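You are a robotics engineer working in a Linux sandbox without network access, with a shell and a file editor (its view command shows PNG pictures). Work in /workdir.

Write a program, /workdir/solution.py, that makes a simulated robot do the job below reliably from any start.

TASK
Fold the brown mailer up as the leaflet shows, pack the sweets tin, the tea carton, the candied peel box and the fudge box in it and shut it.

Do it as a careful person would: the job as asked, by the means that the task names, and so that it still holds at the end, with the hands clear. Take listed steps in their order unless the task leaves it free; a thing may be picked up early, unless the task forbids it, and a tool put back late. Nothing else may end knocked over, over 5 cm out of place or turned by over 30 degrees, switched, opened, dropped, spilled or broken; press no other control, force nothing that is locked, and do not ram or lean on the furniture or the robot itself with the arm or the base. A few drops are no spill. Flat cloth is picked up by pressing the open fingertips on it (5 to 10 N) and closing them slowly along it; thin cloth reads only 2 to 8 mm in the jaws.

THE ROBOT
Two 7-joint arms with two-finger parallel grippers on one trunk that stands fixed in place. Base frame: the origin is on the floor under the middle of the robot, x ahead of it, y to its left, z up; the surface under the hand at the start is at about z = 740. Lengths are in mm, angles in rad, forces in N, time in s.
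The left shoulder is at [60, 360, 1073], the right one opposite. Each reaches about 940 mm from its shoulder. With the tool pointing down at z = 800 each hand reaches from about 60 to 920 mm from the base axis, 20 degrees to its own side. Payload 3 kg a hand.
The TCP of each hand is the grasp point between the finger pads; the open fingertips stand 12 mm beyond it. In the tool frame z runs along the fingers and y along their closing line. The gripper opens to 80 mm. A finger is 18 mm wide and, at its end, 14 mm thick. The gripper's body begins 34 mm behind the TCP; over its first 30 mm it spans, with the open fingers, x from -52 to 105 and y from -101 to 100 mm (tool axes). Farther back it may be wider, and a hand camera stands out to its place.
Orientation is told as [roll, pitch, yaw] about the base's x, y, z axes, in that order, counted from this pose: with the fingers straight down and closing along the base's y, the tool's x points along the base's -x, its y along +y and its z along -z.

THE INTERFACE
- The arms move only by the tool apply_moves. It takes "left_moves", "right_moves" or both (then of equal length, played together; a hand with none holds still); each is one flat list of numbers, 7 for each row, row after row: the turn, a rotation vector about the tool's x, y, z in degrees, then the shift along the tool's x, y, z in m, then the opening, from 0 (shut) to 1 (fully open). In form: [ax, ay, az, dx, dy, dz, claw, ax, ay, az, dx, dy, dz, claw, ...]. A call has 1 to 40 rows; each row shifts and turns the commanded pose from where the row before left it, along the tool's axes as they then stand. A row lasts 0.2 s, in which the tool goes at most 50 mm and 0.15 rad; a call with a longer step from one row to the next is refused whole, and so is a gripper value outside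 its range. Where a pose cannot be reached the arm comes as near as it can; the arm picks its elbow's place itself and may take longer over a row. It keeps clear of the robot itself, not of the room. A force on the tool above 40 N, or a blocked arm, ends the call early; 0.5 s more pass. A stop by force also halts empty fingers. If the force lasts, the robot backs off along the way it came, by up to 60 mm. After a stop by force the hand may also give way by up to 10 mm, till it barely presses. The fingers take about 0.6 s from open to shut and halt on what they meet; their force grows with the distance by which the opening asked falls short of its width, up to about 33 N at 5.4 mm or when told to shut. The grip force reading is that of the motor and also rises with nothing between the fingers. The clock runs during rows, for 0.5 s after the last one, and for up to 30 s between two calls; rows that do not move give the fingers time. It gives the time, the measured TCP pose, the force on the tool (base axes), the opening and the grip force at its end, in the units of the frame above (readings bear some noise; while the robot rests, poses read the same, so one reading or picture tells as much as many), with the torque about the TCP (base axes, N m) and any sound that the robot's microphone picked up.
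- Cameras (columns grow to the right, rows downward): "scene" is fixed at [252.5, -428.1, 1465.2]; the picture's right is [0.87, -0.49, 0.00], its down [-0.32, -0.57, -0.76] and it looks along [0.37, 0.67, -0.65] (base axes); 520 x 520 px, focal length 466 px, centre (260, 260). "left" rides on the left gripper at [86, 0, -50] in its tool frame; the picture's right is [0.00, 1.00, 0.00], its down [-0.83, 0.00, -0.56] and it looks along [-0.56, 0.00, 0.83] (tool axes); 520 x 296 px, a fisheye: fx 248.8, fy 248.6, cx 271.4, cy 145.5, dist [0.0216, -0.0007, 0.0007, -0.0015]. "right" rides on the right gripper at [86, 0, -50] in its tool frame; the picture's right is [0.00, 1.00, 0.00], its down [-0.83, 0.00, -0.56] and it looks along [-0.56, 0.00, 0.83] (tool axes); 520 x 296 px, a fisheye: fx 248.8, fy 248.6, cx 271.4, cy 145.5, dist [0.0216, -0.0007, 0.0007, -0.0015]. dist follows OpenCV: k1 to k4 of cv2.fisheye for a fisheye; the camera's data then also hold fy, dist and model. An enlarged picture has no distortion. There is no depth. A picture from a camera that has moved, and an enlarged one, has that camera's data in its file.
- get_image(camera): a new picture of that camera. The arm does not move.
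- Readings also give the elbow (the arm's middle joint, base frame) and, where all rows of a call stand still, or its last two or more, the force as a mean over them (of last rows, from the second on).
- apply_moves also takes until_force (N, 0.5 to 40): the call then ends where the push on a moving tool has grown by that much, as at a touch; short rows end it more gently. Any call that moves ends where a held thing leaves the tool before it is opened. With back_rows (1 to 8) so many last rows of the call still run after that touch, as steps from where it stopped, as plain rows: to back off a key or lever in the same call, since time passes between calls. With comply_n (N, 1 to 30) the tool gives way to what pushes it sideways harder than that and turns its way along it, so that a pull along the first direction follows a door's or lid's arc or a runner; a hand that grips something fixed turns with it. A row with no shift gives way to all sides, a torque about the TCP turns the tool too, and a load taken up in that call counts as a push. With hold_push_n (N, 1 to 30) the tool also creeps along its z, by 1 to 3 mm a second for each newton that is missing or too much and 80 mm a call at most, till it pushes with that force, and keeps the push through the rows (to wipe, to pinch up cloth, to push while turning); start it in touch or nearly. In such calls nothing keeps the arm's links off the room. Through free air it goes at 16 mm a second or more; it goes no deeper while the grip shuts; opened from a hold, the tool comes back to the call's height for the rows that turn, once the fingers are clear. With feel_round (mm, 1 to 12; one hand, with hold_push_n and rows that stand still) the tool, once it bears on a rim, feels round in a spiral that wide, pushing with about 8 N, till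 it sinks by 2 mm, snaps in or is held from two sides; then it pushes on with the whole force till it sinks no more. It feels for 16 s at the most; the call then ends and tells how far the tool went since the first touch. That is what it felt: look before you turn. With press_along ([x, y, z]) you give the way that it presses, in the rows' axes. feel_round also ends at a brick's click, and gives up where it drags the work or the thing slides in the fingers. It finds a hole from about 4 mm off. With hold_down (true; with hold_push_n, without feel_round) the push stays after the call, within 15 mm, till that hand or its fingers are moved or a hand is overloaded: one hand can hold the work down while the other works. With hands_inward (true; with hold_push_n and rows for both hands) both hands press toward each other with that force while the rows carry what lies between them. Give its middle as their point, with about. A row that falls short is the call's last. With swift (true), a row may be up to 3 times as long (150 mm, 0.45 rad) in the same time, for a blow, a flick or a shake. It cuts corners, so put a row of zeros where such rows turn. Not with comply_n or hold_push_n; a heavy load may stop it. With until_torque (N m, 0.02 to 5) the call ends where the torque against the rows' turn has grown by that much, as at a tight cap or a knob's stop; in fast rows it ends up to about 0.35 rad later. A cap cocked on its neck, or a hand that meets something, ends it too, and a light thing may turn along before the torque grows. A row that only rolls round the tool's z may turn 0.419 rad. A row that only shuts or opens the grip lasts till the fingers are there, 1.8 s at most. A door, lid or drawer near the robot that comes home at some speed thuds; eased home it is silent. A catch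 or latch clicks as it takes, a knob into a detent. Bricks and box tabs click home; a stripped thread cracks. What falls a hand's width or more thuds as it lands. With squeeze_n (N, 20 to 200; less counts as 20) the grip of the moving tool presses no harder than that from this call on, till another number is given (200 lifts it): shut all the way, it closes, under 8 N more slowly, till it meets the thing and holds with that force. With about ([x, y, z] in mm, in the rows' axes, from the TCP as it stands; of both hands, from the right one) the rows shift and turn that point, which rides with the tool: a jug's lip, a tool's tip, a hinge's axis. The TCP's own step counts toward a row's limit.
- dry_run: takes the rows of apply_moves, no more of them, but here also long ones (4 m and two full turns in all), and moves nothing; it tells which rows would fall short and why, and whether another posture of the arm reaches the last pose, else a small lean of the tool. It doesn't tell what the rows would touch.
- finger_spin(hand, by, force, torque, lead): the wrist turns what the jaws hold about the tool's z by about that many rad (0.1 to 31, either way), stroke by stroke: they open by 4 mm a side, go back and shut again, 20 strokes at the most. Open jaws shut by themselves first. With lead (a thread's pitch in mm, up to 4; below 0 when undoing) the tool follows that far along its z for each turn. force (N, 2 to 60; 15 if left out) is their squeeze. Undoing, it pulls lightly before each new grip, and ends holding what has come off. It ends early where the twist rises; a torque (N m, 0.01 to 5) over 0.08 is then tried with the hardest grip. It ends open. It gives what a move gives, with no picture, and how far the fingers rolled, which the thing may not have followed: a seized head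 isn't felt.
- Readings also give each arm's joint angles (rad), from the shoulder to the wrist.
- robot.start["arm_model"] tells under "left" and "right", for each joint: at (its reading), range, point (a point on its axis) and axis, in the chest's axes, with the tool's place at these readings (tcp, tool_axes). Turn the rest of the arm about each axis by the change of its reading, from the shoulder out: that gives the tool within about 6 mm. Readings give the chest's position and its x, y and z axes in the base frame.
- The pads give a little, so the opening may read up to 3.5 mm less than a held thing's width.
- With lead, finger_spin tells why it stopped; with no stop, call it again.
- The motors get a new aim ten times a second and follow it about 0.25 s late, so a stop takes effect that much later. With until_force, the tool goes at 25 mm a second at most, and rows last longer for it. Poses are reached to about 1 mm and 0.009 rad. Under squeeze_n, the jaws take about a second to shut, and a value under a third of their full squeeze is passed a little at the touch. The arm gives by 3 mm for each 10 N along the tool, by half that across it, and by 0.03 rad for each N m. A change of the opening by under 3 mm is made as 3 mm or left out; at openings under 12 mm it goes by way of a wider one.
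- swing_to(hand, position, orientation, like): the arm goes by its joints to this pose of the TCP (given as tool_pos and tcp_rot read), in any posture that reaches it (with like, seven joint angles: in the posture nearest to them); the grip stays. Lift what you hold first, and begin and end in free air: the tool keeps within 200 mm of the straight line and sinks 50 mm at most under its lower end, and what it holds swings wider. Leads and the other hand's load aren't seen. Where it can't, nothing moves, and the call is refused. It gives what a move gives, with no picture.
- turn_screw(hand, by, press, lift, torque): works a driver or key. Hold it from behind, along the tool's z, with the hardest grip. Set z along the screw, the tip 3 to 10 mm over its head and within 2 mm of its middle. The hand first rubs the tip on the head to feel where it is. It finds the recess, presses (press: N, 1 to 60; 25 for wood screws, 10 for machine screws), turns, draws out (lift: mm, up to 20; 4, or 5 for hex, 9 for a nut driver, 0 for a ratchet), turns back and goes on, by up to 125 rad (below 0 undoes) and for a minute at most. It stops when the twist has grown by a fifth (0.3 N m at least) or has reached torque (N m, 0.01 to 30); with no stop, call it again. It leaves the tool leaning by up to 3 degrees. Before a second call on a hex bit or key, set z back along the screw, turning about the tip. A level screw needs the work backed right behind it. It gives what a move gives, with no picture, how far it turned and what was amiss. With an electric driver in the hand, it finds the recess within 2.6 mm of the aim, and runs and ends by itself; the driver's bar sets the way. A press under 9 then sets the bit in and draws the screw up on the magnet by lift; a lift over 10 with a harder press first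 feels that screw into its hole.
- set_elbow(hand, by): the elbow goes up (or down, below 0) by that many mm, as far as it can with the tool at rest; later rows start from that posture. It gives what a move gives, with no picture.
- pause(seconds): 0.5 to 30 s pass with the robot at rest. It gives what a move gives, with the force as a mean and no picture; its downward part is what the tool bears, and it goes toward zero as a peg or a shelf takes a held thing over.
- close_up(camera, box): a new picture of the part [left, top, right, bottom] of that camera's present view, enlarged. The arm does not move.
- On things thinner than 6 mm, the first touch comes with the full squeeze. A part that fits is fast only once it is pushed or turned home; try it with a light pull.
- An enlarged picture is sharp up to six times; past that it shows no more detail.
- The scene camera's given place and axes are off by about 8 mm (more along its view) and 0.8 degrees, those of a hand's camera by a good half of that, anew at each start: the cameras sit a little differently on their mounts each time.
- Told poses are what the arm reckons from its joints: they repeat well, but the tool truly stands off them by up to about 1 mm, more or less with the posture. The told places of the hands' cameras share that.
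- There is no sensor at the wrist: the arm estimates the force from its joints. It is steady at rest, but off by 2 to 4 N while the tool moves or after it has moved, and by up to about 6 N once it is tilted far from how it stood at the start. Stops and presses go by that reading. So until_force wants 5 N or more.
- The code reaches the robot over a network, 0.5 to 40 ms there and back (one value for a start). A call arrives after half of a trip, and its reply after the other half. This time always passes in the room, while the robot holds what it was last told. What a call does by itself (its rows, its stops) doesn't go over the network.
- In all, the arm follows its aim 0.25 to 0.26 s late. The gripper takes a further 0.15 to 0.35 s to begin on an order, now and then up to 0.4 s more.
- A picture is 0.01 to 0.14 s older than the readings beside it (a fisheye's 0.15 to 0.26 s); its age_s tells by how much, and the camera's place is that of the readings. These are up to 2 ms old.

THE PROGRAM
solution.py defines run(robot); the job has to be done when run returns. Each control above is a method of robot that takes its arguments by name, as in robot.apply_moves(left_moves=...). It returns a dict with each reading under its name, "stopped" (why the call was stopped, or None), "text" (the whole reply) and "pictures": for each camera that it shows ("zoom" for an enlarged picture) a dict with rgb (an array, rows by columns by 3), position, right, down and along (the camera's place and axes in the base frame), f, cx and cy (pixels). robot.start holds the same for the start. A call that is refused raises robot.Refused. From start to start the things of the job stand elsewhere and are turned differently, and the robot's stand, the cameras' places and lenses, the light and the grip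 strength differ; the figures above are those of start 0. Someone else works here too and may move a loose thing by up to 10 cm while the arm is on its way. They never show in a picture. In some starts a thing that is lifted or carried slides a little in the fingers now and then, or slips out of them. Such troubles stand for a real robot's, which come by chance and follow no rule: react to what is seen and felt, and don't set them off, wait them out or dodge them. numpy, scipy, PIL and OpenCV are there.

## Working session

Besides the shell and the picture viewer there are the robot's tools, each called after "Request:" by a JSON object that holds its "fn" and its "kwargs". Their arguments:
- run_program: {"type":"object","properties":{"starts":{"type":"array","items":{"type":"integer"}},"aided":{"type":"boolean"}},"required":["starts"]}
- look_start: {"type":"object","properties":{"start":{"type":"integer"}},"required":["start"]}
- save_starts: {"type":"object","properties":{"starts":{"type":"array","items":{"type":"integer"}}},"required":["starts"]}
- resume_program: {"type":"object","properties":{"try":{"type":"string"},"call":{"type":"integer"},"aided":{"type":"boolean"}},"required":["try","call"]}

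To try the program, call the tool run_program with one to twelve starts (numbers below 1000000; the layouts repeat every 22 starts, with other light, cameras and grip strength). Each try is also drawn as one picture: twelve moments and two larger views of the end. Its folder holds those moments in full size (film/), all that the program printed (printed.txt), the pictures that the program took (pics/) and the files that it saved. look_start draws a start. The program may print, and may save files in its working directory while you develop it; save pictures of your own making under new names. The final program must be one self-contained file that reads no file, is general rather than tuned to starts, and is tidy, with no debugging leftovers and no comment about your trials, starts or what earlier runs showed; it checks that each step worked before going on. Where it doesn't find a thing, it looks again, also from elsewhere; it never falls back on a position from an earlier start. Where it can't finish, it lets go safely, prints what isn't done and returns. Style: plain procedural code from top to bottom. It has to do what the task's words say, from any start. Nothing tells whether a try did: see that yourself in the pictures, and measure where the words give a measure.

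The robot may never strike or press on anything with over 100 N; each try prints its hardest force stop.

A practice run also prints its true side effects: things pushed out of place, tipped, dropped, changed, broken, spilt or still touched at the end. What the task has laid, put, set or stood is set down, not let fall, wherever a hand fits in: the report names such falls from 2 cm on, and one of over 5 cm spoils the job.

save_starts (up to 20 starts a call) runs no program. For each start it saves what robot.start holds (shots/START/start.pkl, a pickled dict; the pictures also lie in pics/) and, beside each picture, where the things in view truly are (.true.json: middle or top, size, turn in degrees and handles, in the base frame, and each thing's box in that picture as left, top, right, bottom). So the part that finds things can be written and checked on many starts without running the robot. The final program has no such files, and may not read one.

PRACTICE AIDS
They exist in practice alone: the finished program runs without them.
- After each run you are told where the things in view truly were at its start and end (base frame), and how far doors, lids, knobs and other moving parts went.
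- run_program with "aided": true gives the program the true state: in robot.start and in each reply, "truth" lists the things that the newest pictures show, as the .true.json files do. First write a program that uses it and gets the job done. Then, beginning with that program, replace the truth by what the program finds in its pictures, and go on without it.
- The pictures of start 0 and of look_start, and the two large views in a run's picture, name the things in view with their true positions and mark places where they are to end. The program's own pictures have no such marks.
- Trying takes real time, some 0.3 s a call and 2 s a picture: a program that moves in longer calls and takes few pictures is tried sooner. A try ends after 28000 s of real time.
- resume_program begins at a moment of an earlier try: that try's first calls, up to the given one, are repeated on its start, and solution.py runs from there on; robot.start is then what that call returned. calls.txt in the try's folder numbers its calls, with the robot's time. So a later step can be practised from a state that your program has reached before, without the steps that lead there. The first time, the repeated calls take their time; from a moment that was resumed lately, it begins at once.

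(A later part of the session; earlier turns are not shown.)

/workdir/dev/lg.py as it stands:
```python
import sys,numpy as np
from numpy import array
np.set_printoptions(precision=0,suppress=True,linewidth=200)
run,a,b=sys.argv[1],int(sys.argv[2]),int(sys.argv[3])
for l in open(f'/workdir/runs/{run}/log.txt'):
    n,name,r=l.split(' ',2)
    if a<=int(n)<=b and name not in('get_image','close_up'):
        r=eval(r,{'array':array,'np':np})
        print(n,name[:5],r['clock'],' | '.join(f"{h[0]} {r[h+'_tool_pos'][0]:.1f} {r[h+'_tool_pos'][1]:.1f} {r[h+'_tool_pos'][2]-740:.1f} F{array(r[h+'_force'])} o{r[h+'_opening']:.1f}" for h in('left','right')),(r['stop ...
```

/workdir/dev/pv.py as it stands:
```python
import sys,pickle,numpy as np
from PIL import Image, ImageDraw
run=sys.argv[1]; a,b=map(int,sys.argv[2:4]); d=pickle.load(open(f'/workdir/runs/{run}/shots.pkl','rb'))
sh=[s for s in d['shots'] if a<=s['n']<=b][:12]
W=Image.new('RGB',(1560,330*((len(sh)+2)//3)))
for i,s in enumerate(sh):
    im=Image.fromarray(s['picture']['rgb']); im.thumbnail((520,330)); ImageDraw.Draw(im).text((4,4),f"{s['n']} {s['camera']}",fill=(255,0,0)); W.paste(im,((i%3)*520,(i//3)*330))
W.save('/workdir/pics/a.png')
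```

Request:
{"fn": "run_program", "kwargs": {"starts": [25,28,34,38], "aided": true}}

```text
start 25: the program ran to its end; ended at 715 s after 419 calls; force stops 0; side effects: none; picture: runs/102_start25/film.png
truly, at the start (base frame, mm): brown mailer middle [482.0, 257.0, 741.0], turned -78.0 degrees; sweets tin middle [398.0, 614.0, 750.0], turned 36.0 degrees; brown mailer inside top [486.0, 258.0, 743.0], turned -78.0 degrees; tea carton middle [526.0, 606.0, 750.0], turned -81.0 degrees; candied peel box middle [635.0, 611.0, 749.0], turned 126.0 degrees; fudge box middle [610.0, 477.0, 750.0], turned 104.0 degrees; brown mailer left inner wall middle [441.0, 446.0, 741.0], turned to 0.0 degrees (shut 90.0, open 0.0); brown mailer left wall top middle [448.0, 413.0, 741.0], turned to 0.0 degrees (shut 90.0, open 0.0); brown mailer left outer wall middle [456.0, 379.0, 741.0], turned to -0.0 degrees (shut 90.0, open 0.0); brown mailer left front ear middle [370.0, 351.0, 741.0], turned to -0.0 degrees (shut 90.0, open 0.0); holder side middle [421.0, -85.0, 766.0], turned -90.0 degrees; holder side middle [375.0, -85.0, 766.0], turned -90.0 degrees; brown mailer left back ear middle [545.0, 389.0, 741.0], turned to 0.0 degrees (shut 90.0, open 0.0); brown mailer right front ear middle [420.0, 124.0, 741.0], turned to -0.0 degrees (shut 90.0, open 0.0); holder side middle [467.0, -85.0, 766.0], turned -90.0 degrees; brown mailer right inner wall middle [524.0, 67.0, 741.0], turned to 0.0 degrees (shut 90.0, open 0.0)
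truly, at the end (base frame, mm): brown mailer middle [505.0, 241.0, 741.0], turned -97.0 degrees; brown mailer left wall top middle [517.0, 330.0, 805.0], turned to 79.4 degrees (shut 90.0, open 0.0); brown mailer right wall top middle [494.0, 151.0, 805.0], turned to 80.8 degrees (shut 90.0, open 0.0); holder side middle [421.0, -85.0, 766.0], turned -90.0 degrees; holder side middle [467.0, -85.0, 766.0], turned -90.0 degrees; holder side middle [375.0, -85.0, 766.0], turned -90.0 degrees; brown mailer left outer wall middle [517.0, 333.0, 773.0], turned to 89.7 degrees (shut 90.0, open 0.0); brown mailer right outer wall middle [494.0, 148.0, 773.0], turned to 89.6 degrees (shut 90.0, open 0.0); brown mailer left inner wall middle [516.0, 326.0, 775.0], turned to 99.8 degrees (shut 90.0, open 0.0); brown mailer right lid wing middle [496.0, 161.0, 779.0], turned to 95.1 degrees (shut 90.0, open 0.0); brown mailer right inner wall middle [495.0, 155.0, 775.0], turned to 98.5 degrees (shut 90.0, open 0.0); brown mailer lid middle [506.0, 241.0, 803.0], turned to 90.7 degrees (shut 90.0, open 0.0); brown mailer front wall middle [446.0, 248.0, 773.0], turned to 89.2 degrees (shut 90.0, open 0.0); brown mailer back wall middle [563.0, 233.0, 773.0], turned to 91.2 degrees (shut 90.0, open 0.0); napkin middle [672.0, -58.0, 757.0], its own corners [[685.0, -76.0, 740.0], [713.0, -153.0, 768.0], [567.0, -158.0, 741.0], [589.0, 19.0, 741.0]], 32% lying open; napkin holder middle [503.0, -320.0, 747.0], turned -90.0 degrees
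truly, parts that move: brown mailer left inner wall turns from 90 (shut) to 0 (open) degrees: 0 at the start, 0 to 109.7 on the way, 99.8 at the end; brown mailer left wall top turns from 90 (shut) to 0 (open) degrees: 0 at the start, -0.4 to 98 on the way, 79.4 at the end; brown mailer left outer wall turns from 90 (shut) to 0 (open) degrees: -0 at the start, -0 to 90.4 on the way, 89.7 at the end; brown mailer left front ear turns from 90 (shut) to 0 (open) degrees: -0 at the start, -35.5 to 144.1 on the way, 89.5 at the end; brown mailer left back ear turns from 90 (shut) to 0 (open) degrees: 0 at the start, -5.7 to 134.8 on the way, 89.5 at the end; brown mailer right front ear turns from 90 (shut) to 0 (open) degrees: -0 at the start, -35.5 to 139.7 on the way, 89.5 at the end; brown mailer right inner wall turns from 90 (shut) to 0 (open) degrees: 0 at the start, -0.2 to 108.2 on the way, 98.5 at the end; brown mailer front wall turns from 90 (shut) to 0 (open) degrees: 0 at the start, 0 to 148.8 on the way, 89.2 at the end
[11] survey (484.1,255.5,-77.5)   | off 1.9,1.8,0.5 {'swe': (400, 614, 36), 'tea': (529, 606, 99), 'can': (639, 611, 125), 'fud': (611, 477, 104)}
--0@11 [32] q0.75 [400. 262. -78.]   | off 2.8,1.0,0.4
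(nolook r 51) [59] q0.76 84    | off 2.5,2.1,0.7
--1@59 [81] q0.76 18    | off 3.0,-2.0,-0.2 tilt 18
--2@81 [104] q0.74 78    | off 2.5,1.8,0.5
--3@104 [122] q0.66 [ 502.  243. -100.]   | off 2.3,2.5,-0.2
[148] q0.72 76 81    | off 1.6,1.6,0.5
--4@148 [174] q0.73 75 84    | off 2.0,1.6,0.0
--5@174 [210] q0.70 90  c2  | off 1.3,2.1,0.8
--6@210 [246] q0.68 90  c2  | off 2.0,1.3,0.1
--7@246 [327] q0.66 [502. 243. -98.] c2  | off 1.0,1.8,0.6
--8@327 [353] q0.66 101    | off 1.6,1.4,0.5
--9@353 [378] q0.70 91    | off 2.4,1.5,0.9
--10@378 [396] q0.68 51    | off 1.5,1.9,-0.1
--11@396 [419] q0.65 87 88    | off 1.1,1.8,0.5 lw!95
The mailer is folded, packed and shut.
real 1341 cpu 78 clock 714.6

start 28: the program ran to its end; ended at 918 s after 539 calls; force stops 0; side effects: none; picture: runs/102_start28/film.png
truly, at the start (base frame, mm): brown mailer middle [497.0, 153.0, 741.0], turned -37.0 degrees; sweets tin middle [428.0, 394.0, 750.0], turned 53.0 degrees; brown mailer inside top [500.0, 156.0, 743.0], turned -37.0 degrees; tea carton middle [401.0, 521.0, 750.0], turned 87.0 degrees; candied peel box middle [532.0, 490.0, 749.0], turned -78.0 degrees; fudge box middle [650.0, 528.0, 750.0], turned -11.0 degrees; brown mailer right front ear middle [537.0, 12.0, 741.0], turned to -0.0 degrees (shut 90.0, open 0.0); brown mailer front wall middle [443.0, 80.0, 741.0], turned to 0.0 degrees (shut 90.0, open 0.0); brown mailer right outer wall middle [598.0, 78.0, 741.0], turned to -0.0 degrees (shut 90.0, open 0.0); brown mailer right wall top middle [625.0, 57.0, 741.0], turned to 0.0 degrees (shut 90.0, open 0.0); brown mailer right inner wall middle [653.0, 36.0, 741.0], turned to 0.0 degrees (shut 90.0, open 0.0); brown mailer left front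 ear middle [351.0, 151.0, 741.0], turned to -0.0 degrees (shut 90.0, open 0.0); holder side middle [417.0, -185.0, 766.0], turned -90.0 degrees; brown mailer right back ear middle [644.0, 154.0, 741.0], turned to 0.0 degrees (shut 90.0, open 0.0); brown mailer back wall middle [552.0, 225.0, 741.0], turned to -0.0 degrees (shut 90.0, open 0.0); brown mailer left outer wall middle [397.0, 227.0, 741.0], turned to -0.0 degrees (shut 90.0, open 0.0)
truly, at the end (base frame, mm): brown mailer middle [529.0, 70.0, 741.0], turned -60.0 degrees; brown mailer right lid wing middle [567.0, -1.0, 821.0], turned to 94.4 degrees (shut 90.0, open 0.0); napkin middle [622.0, -158.0, 757.0], its own corners [[635.0, -177.0, 740.0], [663.0, -254.0, 768.0], [517.0, -258.0, 741.0], [539.0, -81.0, 741.0]], 32% lying open; brown mailer right wall top middle [574.0, -8.0, 805.0], turned to 79.2 degrees (shut 90.0, open 0.0); brown mailer tuck flap middle [476.0, 39.0, 872.0], turned to 40.4 degrees (shut 90.0, open 0.0); brown mailer right outer wall middle [576.0, -11.0, 773.0], turned to 89.7 degrees (shut 90.0, open 0.0); brown mailer right inner wall middle [572.0, -5.0, 775.0], turned to 100.1 degrees (shut 90.0, open 0.0); brown mailer left lid wing middle [487.0, 137.0, 821.0], turned to 95.4 degrees (shut 90.0, open 0.0); brown mailer left wall top middle [484.0, 148.0, 805.0], turned to 80.1 degrees (shut 90.0, open 0.0); holder side middle [417.0, -185.0, 766.0], turned -90.0 degrees; brown mailer lid middle [539.0, 76.0, 839.0], turned to 51.8 degrees (shut 90.0, open 0.0); brown mailer left outer wall middle [482.0, 151.0, 773.0], turned to 89.6 degrees (shut 90.0, open 0.0); brown mailer left inner wall middle [486.0, 144.0, 775.0], turned to 99.1 degrees (shut 90.0, open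 0.0); holder side middle [371.0, -185.0, 766.0], turned -90.0 degrees; brown mailer front wall middle [478.0, 40.0, 773.0], turned to 90.7 degrees (shut 90.0, open 0.0); lemon peg middle [630.0, -400.0, 774.0], turned -90.0 degrees
truly, parts that move: brown mailer right front ear turns from 90 (shut) to 0 (open) degrees: -0 at the start, -36.3 to 144.4 on the way, 89.5 at the end; brown mailer front wall turns from 90 (shut) to 0 (open) degrees: 0 at the start, 0 to 149 on the way, 90.7 at the end; brown mailer right outer wall turns from 90 (shut) to 0 (open) degrees: -0 at the start, -0.8 to 90.4 on the way, 89.7 at the end; brown mailer right wall top turns from 90 (shut) to 0 (open) degrees: 0 at the start, -0.4 to 98.3 on the way, 79.2 at the end; brown mailer right inner wall turns from 90 (shut) to 0 (open) degrees: 0 at the start, -0.1 to 106.5 on the way, 100.1 at the end; brown mailer left front ear turns from 90 (shut) to 0 (open) degrees: -0 at the start, -36.3 to 144.3 on the way, 89.5 at the end; brown mailer right back ear turns from 90 (shut) to 0 (open) degrees: 0 at the start, -5.9 to 130.2 on the way, 89.5 at the end; brown mailer back wall turns from 90 (shut) to 0 (open) degrees: -0 at the start, -0 to 138.5 on the way, 91.2 at the end
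[13] survey (495.9,152.0,-36.8)   | off -0.3,-1.5,0.2 {'swe': (427, 393, 53), 'tea': (401, 520, 87), 'can': (532, 488, 102), 'fud': (651, 527, 169)}
--0@13 [34] q0.71 [362. 128. -90.]   | off 0.0,-1.1,0.0
[59] q0.73 86    | off -0.2,-1.2,-0.7
--1@59 [81] q0.70 17    | off -0.8,-4.0,0.1 tilt 18
--2@81 [105] q0.76 78    | off -1.3,-1.5,-0.2
--3@105 [123] q0.68 [ 520.  188. -106.]   | off 0.6,-0.8,-0.6
[150] q0.74 77 81    | off 0.8,-1.2,-0.0
--4@150 [176] q0.75 75 84    | off 0.1,-0.9,-0.6
--5@176 [212] q0.67 90  c2  | off -0.8,-1.7,0.2
--6@212 [243] q0.72 90  c2  | off 0.1,-0.9,-0.4
--7@243 While packing the sweets tin: it does not lie as it did.
While packing the tea carton: the fingers have missed it.
While packing the tea carton: it does not lie as it did.
[355] q0.65 [ 521.  191. -106.] c2  | off 0.2,-0.6,-0.4
--8@355 [374] q0.62 [502.  52. -91.]   | off 0.2,-0.7,-1.0
[399] q0.64 97    | off 0.4,-0.6,-0.5
--9@399    STOP 412 apply_moves stopped in row 5 (right hand): the held thing left the tool; the commanded pose is now the
[425] q0.68 98    | off -0.6,-0.6,-0.4
--10@425 [444] q0.62 52    | off 0.2,-1.5,-0.4
--11@444 [461] q0.60 [499.  73. -86.]   | off -0.1,-0.6,-0.0
[485] q0.69 50 39    | off 0.6,-2.1,0.1
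[509] q0.70 53 39    | off 1.0,-1.4,-0.6
While shutting the lid: the right hand has no clear way to its next place.
[524] q0.67 53 39    | off 0.7,-1.9,-0.3
While shutting the lid: the right hand has no clear way to its next place.
[539] q0.67 53 39    | off 1.1,-1.6,0.1
Stopped, as shutting the lid did not work. Not done: shutting the lid.
real 1629 cpu 115 clock 918.2

start 34: the program ran to its end; ended at 1196 s after 655 calls; force stops 1, the hardest at 46 N; side effects: none; picture: runs/102_start34/film.png
truly, at the start (base frame, mm): brown mailer middle [552.0, -346.0, 741.0], turned -137.0 degrees; sweets tin middle [700.0, -66.0, 750.0], turned 157.0 degrees; brown mailer inside top [555.0, -349.0, 743.0], turned -137.0 degrees; tea carton middle [766.0, 4.0, 750.0], turned -50.0 degrees; candied peel box middle [863.0, -293.0, 749.0], turned 97.0 degrees; fudge box middle [846.0, -113.0, 750.0], turned -148.0 degrees; brown mailer right front ear middle [406.0, -359.0, 741.0], turned to -0.0 degrees (shut 90.0, open 0.0); brown mailer right wall top middle [435.0, -454.0, 741.0], turned to 0.0 degrees (shut 90.0, open 0.0); brown mailer right outer wall middle [460.0, -431.0, 741.0], turned to -0.0 degrees (shut 90.0, open 0.0); brown mailer right inner wall middle [410.0, -477.0, 741.0], turned to 0.0 degrees (shut 90.0, open 0.0); holder side middle [240.0, -502.0, 766.0], turned -135.0 degrees; holder side middle [273.0, -535.0, 766.0], turned -135.0 degrees; brown mailer front wall middle [491.0, -280.0, 741.0], turned to 0.0 degrees (shut 90.0, open 0.0); holder side middle [305.0, -567.0, 766.0], turned -135.0 degrees; brown mailer right back ear middle [527.0, -490.0, 741.0], turned to 0.0 degrees (shut 90.0, open 0.0); brown mailer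 back wall middle [614.0, -413.0, 741.0], turned to -0.0 degrees (shut 90.0, open 0.0)
truly, at the end (base frame, mm): brown mailer middle [531.0, -163.0, 741.0], turned -134.0 degrees; brown mailer right wall top middle [468.0, -227.0, 805.0], turned to 79.8 degrees (shut 90.0, open 0.0); brown mailer right lid wing middle [475.0, -221.0, 779.0], turned to 92.5 degrees (shut 90.0, open 0.0); brown mailer right outer wall middle [466.0, -229.0, 773.0], turned to 89.6 degrees (shut 90.0, open 0.0); brown mailer right inner wall middle [471.0, -224.0, 775.0], turned to 99.5 degrees (shut 90.0, open 0.0); brown mailer lid middle [531.0, -163.0, 803.0], turned to 90.6 degrees (shut 90.0, open 0.0); brown mailer back wall middle [573.0, -203.0, 773.0], turned to 91.2 degrees (shut 90.0, open 0.0); brown mailer tuck flap middle [491.0, -123.0, 773.0], turned to 89.0 degrees (shut 90.0, open 0.0); brown mailer front wall middle [489.0, -121.0, 773.0], turned to 89.2 degrees (shut 90.0, open 0.0); brown mailer left wall top middle [594.0, -98.0, 805.0], turned to 78.4 degrees (shut 90.0, open 0.0); brown mailer left lid wing middle [587.0, -106.0, 779.0], turned to 95.2 degrees (shut 90.0, open 0.0); brown mailer left inner wall middle [592.0, -101.0, 775.0], turned to 100.8 degrees (shut 90.0, open 0.0); brown mailer left outer wall middle [597.0, -96.0, 773.0], turned to 89.7 degrees (shut 90.0, open 0.0); holder side middle [240.0, -502.0, 766.0], turned -135.0 degrees; brown mailer left front ear middle [571.0, -75.0, 772.0], turned to 89.5 degrees (shut 90.0, open 0.0); holder side middle [273.0, -535.0, 766.0], turned -135.0 degrees
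truly, parts that move: brown mailer right front ear turns from 90 (shut) to 0 (open) degrees: -0 at the start, -35.3 to 140.8 on the way, 89.5 at the end; brown mailer right wall top turns from 90 (shut) to 0 (open) degrees: 0 at the start, -0.3 to 98.3 on the way, 79.8 at the end; brown mailer right outer wall turns from 90 (shut) to 0 (open) degrees: -0 at the start, -0 to 90.4 on the way, 89.6 at the end; brown mailer right inner wall turns from 90 (shut) to 0 (open) degrees: 0 at the start, 0 to 107.4 on the way, 99.5 at the end; brown mailer front wall turns from 90 (shut) to 0 (open) degrees: 0 at the start, 0 to 148.8 on the way, 89.2 at the end; brown mailer right back ear turns from 90 (shut) to 0 (open) degrees: 0 at the start, -5.5 to 130.4 on the way, 89.5 at the end; brown mailer back wall turns from 90 (shut) to 0 (open) degrees: -0 at the start, -0 to 138.3 on the way, 91.2 at the end; brown mailer left front ear turns from 90 (shut) to 0 (open) degrees: -0 at the start, -35.3 to 142.7 on the way, 89.5 at the end
[11] survey (551.4,-348.2,-137.5)   | off 1.9,1.1,-0.5 {'swe': (701, -68, -23), 'tea': (768, 1, -50), 'can': (864, -296, 97), 'fud': (846, -117, 32)}
--0@11 [32] q0.76 [ 488. -303. -134.]   | off 1.8,0.7,-0.5
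[57] q0.73 85    | off 1.6,1.0,-0.1
--1@57 [74] q0.70 [ 530. -306.  -63.]   | off 2.2,-1.5,-0.2
[96] q0.66 18    | off 1.8,-4.2,-0.3 tilt 18
--2@96 [113] q0.76 [ 510. -287. -119.]   | off 2.0,-2.9,-0.1 tilt 19
[136] q0.80 78    | off 2.3,0.8,0.0
--3@136 [166] q0.80 73 82    | off 2.5,1.0,-0.5
--4@166 [183] q0.75 [ 589. -328.  -81.]   | off 2.2,-0.5,-0.6
[209] q0.74 74 81    | off 2.0,-0.4,-0.4
--5@209 [226] q0.68 [ 569. -249.  -57.]   | off 1.4,-1.2,-0.8
[262] q0.67 90  c2  | off 0.6,-0.4,0.1
--6@262 [298] q0.68 90  c2  | off 2.0,-0.6,-0.1
--7@298 (nolook l 342) While packing the fudge box: the right hand has no clear way to its next place.
[449] q0.61 [ 563. -261.  -55.] c2  | off 2.0,-0.7,-0.5
--8@449 [467] q0.66 [ 563. -301.  -80.]   | off 2.2,-0.7,-0.8
[492] q0.66 96    | off 2.6,-0.0,-0.9
--9@492 [509] q0.64 [ 483. -344.  -88.]   | off 2.5,-0.1,0.0
[535] q0.65 93    | off 1.8,0.1,-0.6
--10@535 [552] q0.71 [ 500. -287. -129.]   | off 2.1,1.1,0.0
[571] q0.70 45    | off 1.7,0.8,-0.5
--11@571 While moving the mailer: the mailer has been moved.
(nolook l 581)    STOP 582 swing_to stopped (left hand): the arm was blocked (arm near the other arm); the commanded pose is n
(nolook r 582) (nolook l 585) [591] q0.59 [ 459. -334. -150.]   | off 1.5,0.7,1.3 t!50
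[609] q0.69 [ 560. -200. -133.]   | off 2.2,1.8,-0.5
   STOP 621 apply_moves stopped in row 10 (left hand): the force on the tool passed its limit at 46 N (the reading
While shutting the lid: stopped in row 10 (left hand): the force on the tool passed its limit at 46 N (the readings are from after the stop).
[632] q0.76 34 66    | off 1.6,1.8,0.5
[655] q0.74 85 89    | off 1.5,1.0,-0.4
The mailer is folded, packed and shut.
real 1978 cpu 201 clock 1196.3

start 38: the program ran to its end; ended at 1298 s after 695 calls; force stops 1, the hardest at 54 N; side effects: none; picture: runs/102_start38/film.png
truly, at the start (base frame, mm): brown mailer middle [589.0, -349.0, 741.0], turned -165.0 degrees; sweets tin middle [840.0, -138.0, 750.0], turned -135.0 degrees; brown mailer inside top [590.0, -353.0, 743.0], turned -165.0 degrees; tea carton middle [869.0, -42.0, 750.0], turned 133.0 degrees; candied peel box middle [749.0, -11.0, 749.0], turned -108.0 degrees; fudge box middle [843.0, -251.0, 750.0], turned 144.0 degrees; brown mailer right outer wall middle [468.0, -381.0, 741.0], turned to -0.0 degrees (shut 90.0, open 0.0); brown mailer right wall top middle [434.0, -390.0, 741.0], turned to 0.0 degrees (shut 90.0, open 0.0); brown mailer right back ear middle [499.0, -465.0, 741.0], turned to 0.0 degrees (shut 90.0, open 0.0); brown mailer right front ear middle [454.0, -292.0, 741.0], turned to -0.0 degrees (shut 90.0, open 0.0); brown mailer right inner wall middle [401.0, -399.0, 741.0], turned to 0.0 degrees (shut 90.0, open 0.0); brown mailer back wall middle [612.0, -437.0, 741.0], turned to -0.0 degrees (shut 90.0, open 0.0); brown mailer front wall middle [566.0, -262.0, 741.0], turned to 0.0 degrees (shut 90.0, open 0.0); brown mailer right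 lid wing middle [533.0, -550.0, 741.0], turned to 0.0 degrees (shut 90.0, open 0.0); brown mailer lid middle [634.0, -523.0, 741.0], turned to -0.0 degrees (shut 90.0, open 0.0); holder side middle [341.0, -532.0, 766.0], turned -135.0 degrees
truly, at the end (base frame, mm): brown mailer middle [520.0, -364.0, 741.0], turned -58.0 degrees; brown mailer left wall top middle [472.0, -288.0, 805.0], turned to 78.0 degrees (shut 90.0, open 0.0); brown mailer left outer wall middle [470.0, -285.0, 773.0], turned to 89.7 degrees (shut 90.0, open 0.0); brown mailer left lid wing middle [478.0, -296.0, 779.0], turned to 94.1 degrees (shut 90.0, open 0.0); brown mailer left inner wall middle [474.0, -291.0, 775.0], turned to 101.2 degrees (shut 90.0, open 0.0); napkin middle [497.0, -699.0, 756.0], its own corners [[500.0, -722.0, 741.0], [469.0, -791.0, 759.0], [361.0, -694.0, 741.0], [490.0, -553.0, 747.0]], 30% lying open; brown mailer right wall top middle [568.0, -441.0, 805.0], turned to 78.1 degrees (shut 90.0, open 0.0); brown mailer right outer wall middle [570.0, -444.0, 773.0], turned to 89.7 degrees (shut 90.0, open 0.0); brown mailer right inner wall middle [566.0, -438.0, 775.0], turned to 101.1 degrees (shut 90.0, open 0.0); brown mailer right lid wing middle [562.0, -431.0, 779.0], turned to 97.0 degrees (shut 90.0, open 0.0); brown mailer lid middle [520.0, -364.0, 803.0], turned to 90.7 degrees (shut 90.0, open 0.0); holder side middle [341.0, -532.0, 766.0], turned -135.0 degrees; brown mailer back wall middle [569.0, -333.0, 773.0], turned to 91.2 degrees (shut 90.0, open 0.0); brown mailer front wall middle [470.0, -396.0, 773.0], turned to 89.2 degrees (shut 90.0, open 0.0); brown mailer tuck flap middle [472.0, -394.0, 773.0], turned to 89.0 degrees (shut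 90.0, open 0.0); holder side middle [308.0, -499.0, 766.0], turned -135.0 degrees
truly, parts that move: brown mailer right outer wall turns from 90 (shut) to 0 (open) degrees: -0 at the start, -0 to 90.4 on the way, 89.7 at the end; brown mailer right wall top turns from 90 (shut) to 0 (open) degrees: 0 at the start, -0.4 to 98.2 on the way, 78.1 at the end; brown mailer right back ear turns from 90 (shut) to 0 (open) degrees: 0 at the start, -6.1 to 134.3 on the way, 89.5 at the end; brown mailer right front ear turns from 90 (shut) to 0 (open) degrees: -0 at the start, -30.4 to 145.2 on the way, 89.5 at the end; brown mailer right inner wall turns from 90 (shut) to 0 (open) degrees: 0 at the start, 0 to 108.7 on the way, 101.1 at the end; brown mailer back wall turns from 90 (shut) to 0 (open) degrees: -0 at the start, -0 to 138.6 on the way, 91.2 at the end; brown mailer front wall turns from 90 (shut) to 0 (open) degrees: 0 at the start, 0 to 147.7 on the way, 89.2 at the end; brown mailer right lid wing turns from 90 (shut) to 0 (open) degrees: 0 at the start, 0 to 167.1 on the way, 97 at the end
[13] survey (589.4,-348.2,-165.3)   | off -0.5,-0.7,-0.3 {'swe': (841, -137, 44), 'tea': (871, -40, -47), 'can': (750, -10, 72), 'fud': (844, -250, -36)}
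[35] q0.78 [ 591. -348. -165.]   | off -0.9,-0.1,-0.5
--0@35 [57] q0.74 [ 522. -267. -134.]   | off 0.2,-0.8,-0.3
[82] q0.75 85    | off -0.0,-0.7,0.0
--1@82 [99] q0.68 [ 525. -307.  -63.]   | off 0.7,0.4,0.1
[121] q0.64 18    | off 0.5,-2.3,0.4 tilt 18
--2@121 [138] q0.75 [ 524. -268. -118.]   | off 0.8,-3.6,0.7 tilt 19
[161] q0.69 78    | off 0.9,-1.7,0.6
--3@161 [189] q0.60 71 79    | off -0.2,-1.3,0.2
--4@189 [206] q0.65 [ 605. -308.  -80.]   | off -0.4,0.1,0.0
[232] q0.65 75 84    | off -0.0,-0.0,0.5
--5@232 [249] q0.66 [ 568. -268.  -63.]   | off -0.7,1.6,-0.4
[285] q0.55 90  c2  | off -1.0,0.8,-0.4
--6@285 While rolling the right side wall over: the right fingers stand 5.4 mm apart.
[322] q0.58 5    | off -2.2,0.5,0.4
[353] q0.58 90  c2  | off -1.3,0.5,0.5
--7@353 While packing the sweets tin: the right hand has no clear way to its next place.
While packing the sweets tin: the left hand fell short by 13 mm.
[452] q0.54 [ 560. -275.  -60.] c2  | off -0.7,0.1,0.7
[490] q0.54 [ 560. -275.  -60.] c2  | off -0.6,0.3,0.7
--8@490 [508] q0.66 [ 581. -256.  -85.]   | off -0.8,-0.4,-0.5
[533] q0.65 103    | off -0.3,1.6,-0.1 lw!95
--9@533 [550] q0.59 [ 519. -318.  -84.]   | off -0.5,0.0,0.2 lw!95
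[577] q0.61 96    | off -0.9,0.4,-0.3 lw!95
--10@577 [594] q0.60 [ 515. -278. -124.]   | off -0.1,-1.2,0.3
[612] q0.61 43    | off 0.1,-1.4,-0.4
--11@612 While moving the mailer: the mailer has been moved.
REFUSED swing_to it found no way there; nothing moved
REFUSED swing_to it found no way there; nothing moved
(nolook l 623) [630] q0.47 [ 497. -364. -141.]   | off 0.9,-1.0,0.0 l!19
[647] q0.49 [ 498. -344.  -69.]   | off -1.6,-0.1,0.4
   STOP 659 apply_moves stopped in row 18 (right hand): the force on the tool passed its limit at 54 N (the readin
While shutting the lid: stopped in row 18 (right hand): the force on the tool passed its limit at 54 N (the readings are from after the stop).
[670] q0.60 34 55    | off -1.4,-0.0,0.0
[693] q0.62 84 88    | off -0.2,-1.1,0.2
The mailer is folded, packed and shut.
real 2230 cpu 244 clock 1297.5
```

```bash
cd /workdir; python3 dev/lg.py 102_start28 444 510 | grep -v pause; grep -A8 '^3 \[444' runs/102_start28/looks.txt | sed 's/fw=.*riw=100//'; python3 dev/pv.py 102_start28 455 510
```

```text
445 swing 777.1 l 482.2 279.7 241.0 F[ 0.  2. -0.] o79.8 | r 441.8 -170.5 240.7 F[ 0.  0. -1.] o79.5  
446 swing 782.0 l 481.7 279.8 241.0 F[1. 1. 1.] o79.8 | r 442.3 -32.7 193.9 F[ 0.  1. -1.] o79.5  
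447 apply 783.9 l 481.9 279.5 241.1 F[0. 2. 1.] o79.8 | r 442.4 -32.7 114.0 F[ 0. -1.  0.] o34.4  
451 apply 786.2 l 481.9 279.6 241.0 F[0. 1. 1.] o79.8 | r 477.1 -34.7 58.3 F[ 0.  0. -1.] o34.4  
452 apply 787.7 l 481.8 279.6 241.0 F[0. 1. 1.] o79.8 | r 477.0 -34.7 58.4 F[ 0. -0. -0.] o9.2  
453 apply 789.7 l 481.8 279.7 241.0 F[0. 0. 0.] o79.8 | r 469.5 -19.1 58.1 F[-1. -1.  1.] o9.2  
454 apply 791.6 l 482.2 279.9 240.4 F[ 1. -0.  1.] o79.8 | r 435.1 -22.2 113.1 F[-2. -1. -2.] o30.2  
455 swing 792.9 l 431.2 292.7 241.1 F[3. 0. 1.] o79.8 | r 434.9 -21.9 113.3 F[-1. -0. -1.] o30.2  
456 swing 797.6 l 431.1 292.8 241.2 F[2. 1. 1.] o79.8 | r 466.6 -156.6 321.1 F[ 1.  1. -0.] o30.2  
457 apply 799.5 l 431.0 292.6 241.3 F[1. 2. 1.] o79.8 | r 466.6 -157.4 240.5 F[ 0.  1. -0.] o79.5  
462 swing 803.7 l 431.1 292.9 241.1 F[1. 2. 1.] o79.8 | r 531.6 75.3 282.1 F[ 0.  0. -1.] o79.5  
463 apply 805.2 l 431.2 292.5 241.1 F[1. 1. 1.] o79.8 | r 531.6 75.2 282.4 F[ 0. -0. -2.] o37.0  
467 apply 807.4 l 431.0 292.4 241.2 F[1. 1. 1.] o79.8 | r 534.3 75.5 232.6 F[-0. -0. -0.] o37.0  
468 apply 810.5 l 431.1 292.6 241.1 F[0. 0. 1.] o79.8 | r 507.2 73.6 162.3 F[ 0.  0. -0.] o39.2  
469 swing 812.9 l 604.6 216.1 239.7 F[ 0.  1. -0.] o79.8 | r 507.4 73.4 162.2 F[ 0.  0. -1.] o39.2  
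470 apply 814.9 l 604.5 215.6 159.4 F[ 0.  0. -0.] o0.0 | r 507.4 73.4 162.2 F[-1. -1.  1.] o39.5  
471 apply 816.5 l 597.4 155.1 50.0 F[4. 3. 4.] o0.0 | r 507.3 73.3 162.4 F[-2. -0.  0.] o39.5  
472 apply 818.0 l 575.6 155.2 50.9 F[6. 2. 2.] o0.0 | r 507.1 73.6 162.7 F[-4. -1.  2.] o39.5  
473 apply 822.7 l 573.7 153.4 49.7 F[3. 0. 0.] o0.0 | r 442.8 69.4 81.1 F[-2. -2.  9.] o79.8  
475 apply 825.3 l 573.9 153.5 49.5 F[3. 0. 0.] o0.0 | r 442.1 68.9 155.7 F[ 0.  0. -3.] o80.1  
476 apply 827.3 l 604.8 215.3 159.9 F[ 0.  1. -2.] o0.0 | r 442.2 69.0 156.6 F[ 1.  0. -0.] o80.1  
477 apply 828.5 l 604.0 216.0 239.7 F[ 1.  1. -0.] o0.0 | r 442.3 69.2 156.5 F[ 0.  1. -1.] o80.1  
478 swing 830.8 l 433.6 294.4 240.7 F[ 2. -1.  0.] o0.0 | r 442.0 69.1 156.6 F[ 0.  0. -1.] o80.1  
479 apply 832.3 l 433.8 294.4 240.6 F[ 2. -1.  0.] o80.1 | r 442.2 69.1 156.6 F[ 0.  1. -1.] o80.1  
480 apply 833.9 l 433.9 294.3 240.6 F[ 2. -0.  0.] o80.1 | r 442.5 68.7 315.7 F[ 1.  0. -2.] o80.1  
481 swing 835.9 l 433.7 294.2 240.6 F[ 0. -0.  0.] o80.1 | r 465.5 -155.1 240.7 F[ 0.  1. -1.] o80.1  
486 swing 842.4 l 579.1 237.1 159.4 F[0. 2. 2.] o80.1 | r 465.5 -155.2 240.8 F[1. 0. 0.] o80.1  
487 apply 844.1 l 579.2 237.5 159.3 F[-0.  1.  1.] o0.0 | r 465.5 -155.1 240.8 F[1. 0. 0.] o80.1  
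491 apply 846.8 l 587.8 176.8 49.5 F[2. 1. 1.] o0.0 | r 465.4 -155.1 240.8 F[ 0.  0. -0.] o80.1  
492 apply 848.4 l 566.3 168.9 49.0 F[3. 1. 1.] o0.0 | r 465.5 -155.1 240.8 F[ 0.  0. -0.] o80.1  
493 swing 852.9 l 566.4 168.9 49.0 F[2. 0. 1.] o0.0 | r 406.9 29.6 192.7 F[ 0. -1. -2.] o80.1  
494 apply 854.4 l 566.4 168.9 48.9 F[2. 0. 1.] o0.0 | r 406.9 29.8 192.8 F[ 1. -0. -1.] o37.2  
495 apply 855.3 l 566.4 169.0 49.1 F[2. 0. 1.] o0.0 | r 442.3 43.7 161.1 F[-0. -0. -1.] o37.2  
496 apply 859.1 l 567.2 170.4 49.5 F[4. 5. 0.] o0.0 | r 492.6 62.2 121.0 F[-2. -4.  2.] o40.0  
497 apply 862.0 l 566.4 168.9 49.4 F[3. 2. 1.] o0.0 | r 464.4 51.2 80.5 F[ 0. -2. 12.] o79.8  
499 apply 864.6 l 566.6 168.8 49.2 F[2. 1. 1.] o0.0 | r 463.8 51.1 155.7 F[-1.  1. -2.] o80.1  
500 apply 866.5 l 578.3 237.5 159.6 F[2. 1. 0.] o0.0 | r 463.6 51.1 155.9 F[-0. -0. -2.] o80.1  
501 swing 869.7 l 392.9 265.4 291.1 F[2. 1. 0.] o0.0 | r 463.5 51.1 155.9 F[ 0.  1. -2.] o80.1  
502 apply 871.4 l 392.9 265.4 291.1 F[2. 1. 1.] o80.1 | r 463.5 51.1 156.0 F[ 0.  0. -2.] o80.1  
503 apply 872.6 l 393.1 265.3 291.0 F[ 2. -0.  1.] o80.1 | r 464.2 50.6 236.0 F[-1.  2. -2.] o80.1  
504 swing 875.2 l 392.9 265.3 291.1 F[1. 1. 0.] o80.1 | r 547.1 -158.1 320.5 F[ 0.  1. -1.] o80.1  
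505 apply 876.3 l 392.8 265.5 291.1 F[1. 0. 0.] o80.1 | r 547.6 -158.0 240.4 F[0. 1. 0.] o80.1  
510 swing 883.1 l 563.2 243.3 159.6 F[0. 0. 2.] o80.1 | r 547.5 -157.9 240.7 F[ 1.  0. -2.] o80.1  
3 [444 t=772] q0.62 (518.5,51.9,-93.4)  lw=97 rw=98 t=52 c0  | off 0.2,-1.5,-0.4
2 [450 t=785] q0.67 (517.9,51.2,-93.2)  lw=97 rw=99 t=50 c0  | off 0.9,-2.0,-0.2
3 [461 t=800] q0.60 (499.4,73.1,-86.0)  lw=98 rw=99 t=49 c0  | off -0.1,-0.6,-0.0
2 [466 t=806] q0.67 (499.8,75.7,-85.3)  lw=98 rw=99 t=42 c0  | off -2.7,0.0,0.7
3 [485 t=837] q0.69 (517.3,70.8,-69.9)  lw=97 rw=99 t=39 c0  | off 0.6,-2.1,0.1
2 [490 t=845] q0.70 (517.9,71.2,-69.4)  lw=95 rw=99 t=38 c0  | off 0.4,-1.3,0.6
3 [509 t=877] q0.70 (529.3,68.4,-60.6)  lw=97 rw=99 t=39 c0  | off 1.0,-1.4,-0.6
2 [514 t=886] q0.68 (529.3,69.0,-60.3)  lw=96 rw=99 t=39 c0  | off 0.5,-1.1,-0.3
3 [524 t=898] q0.67 (528.7,68.4,-60.3)  lw=96 rw=100 t=39 c0  | off 0.7,-1.9,-0.3
```

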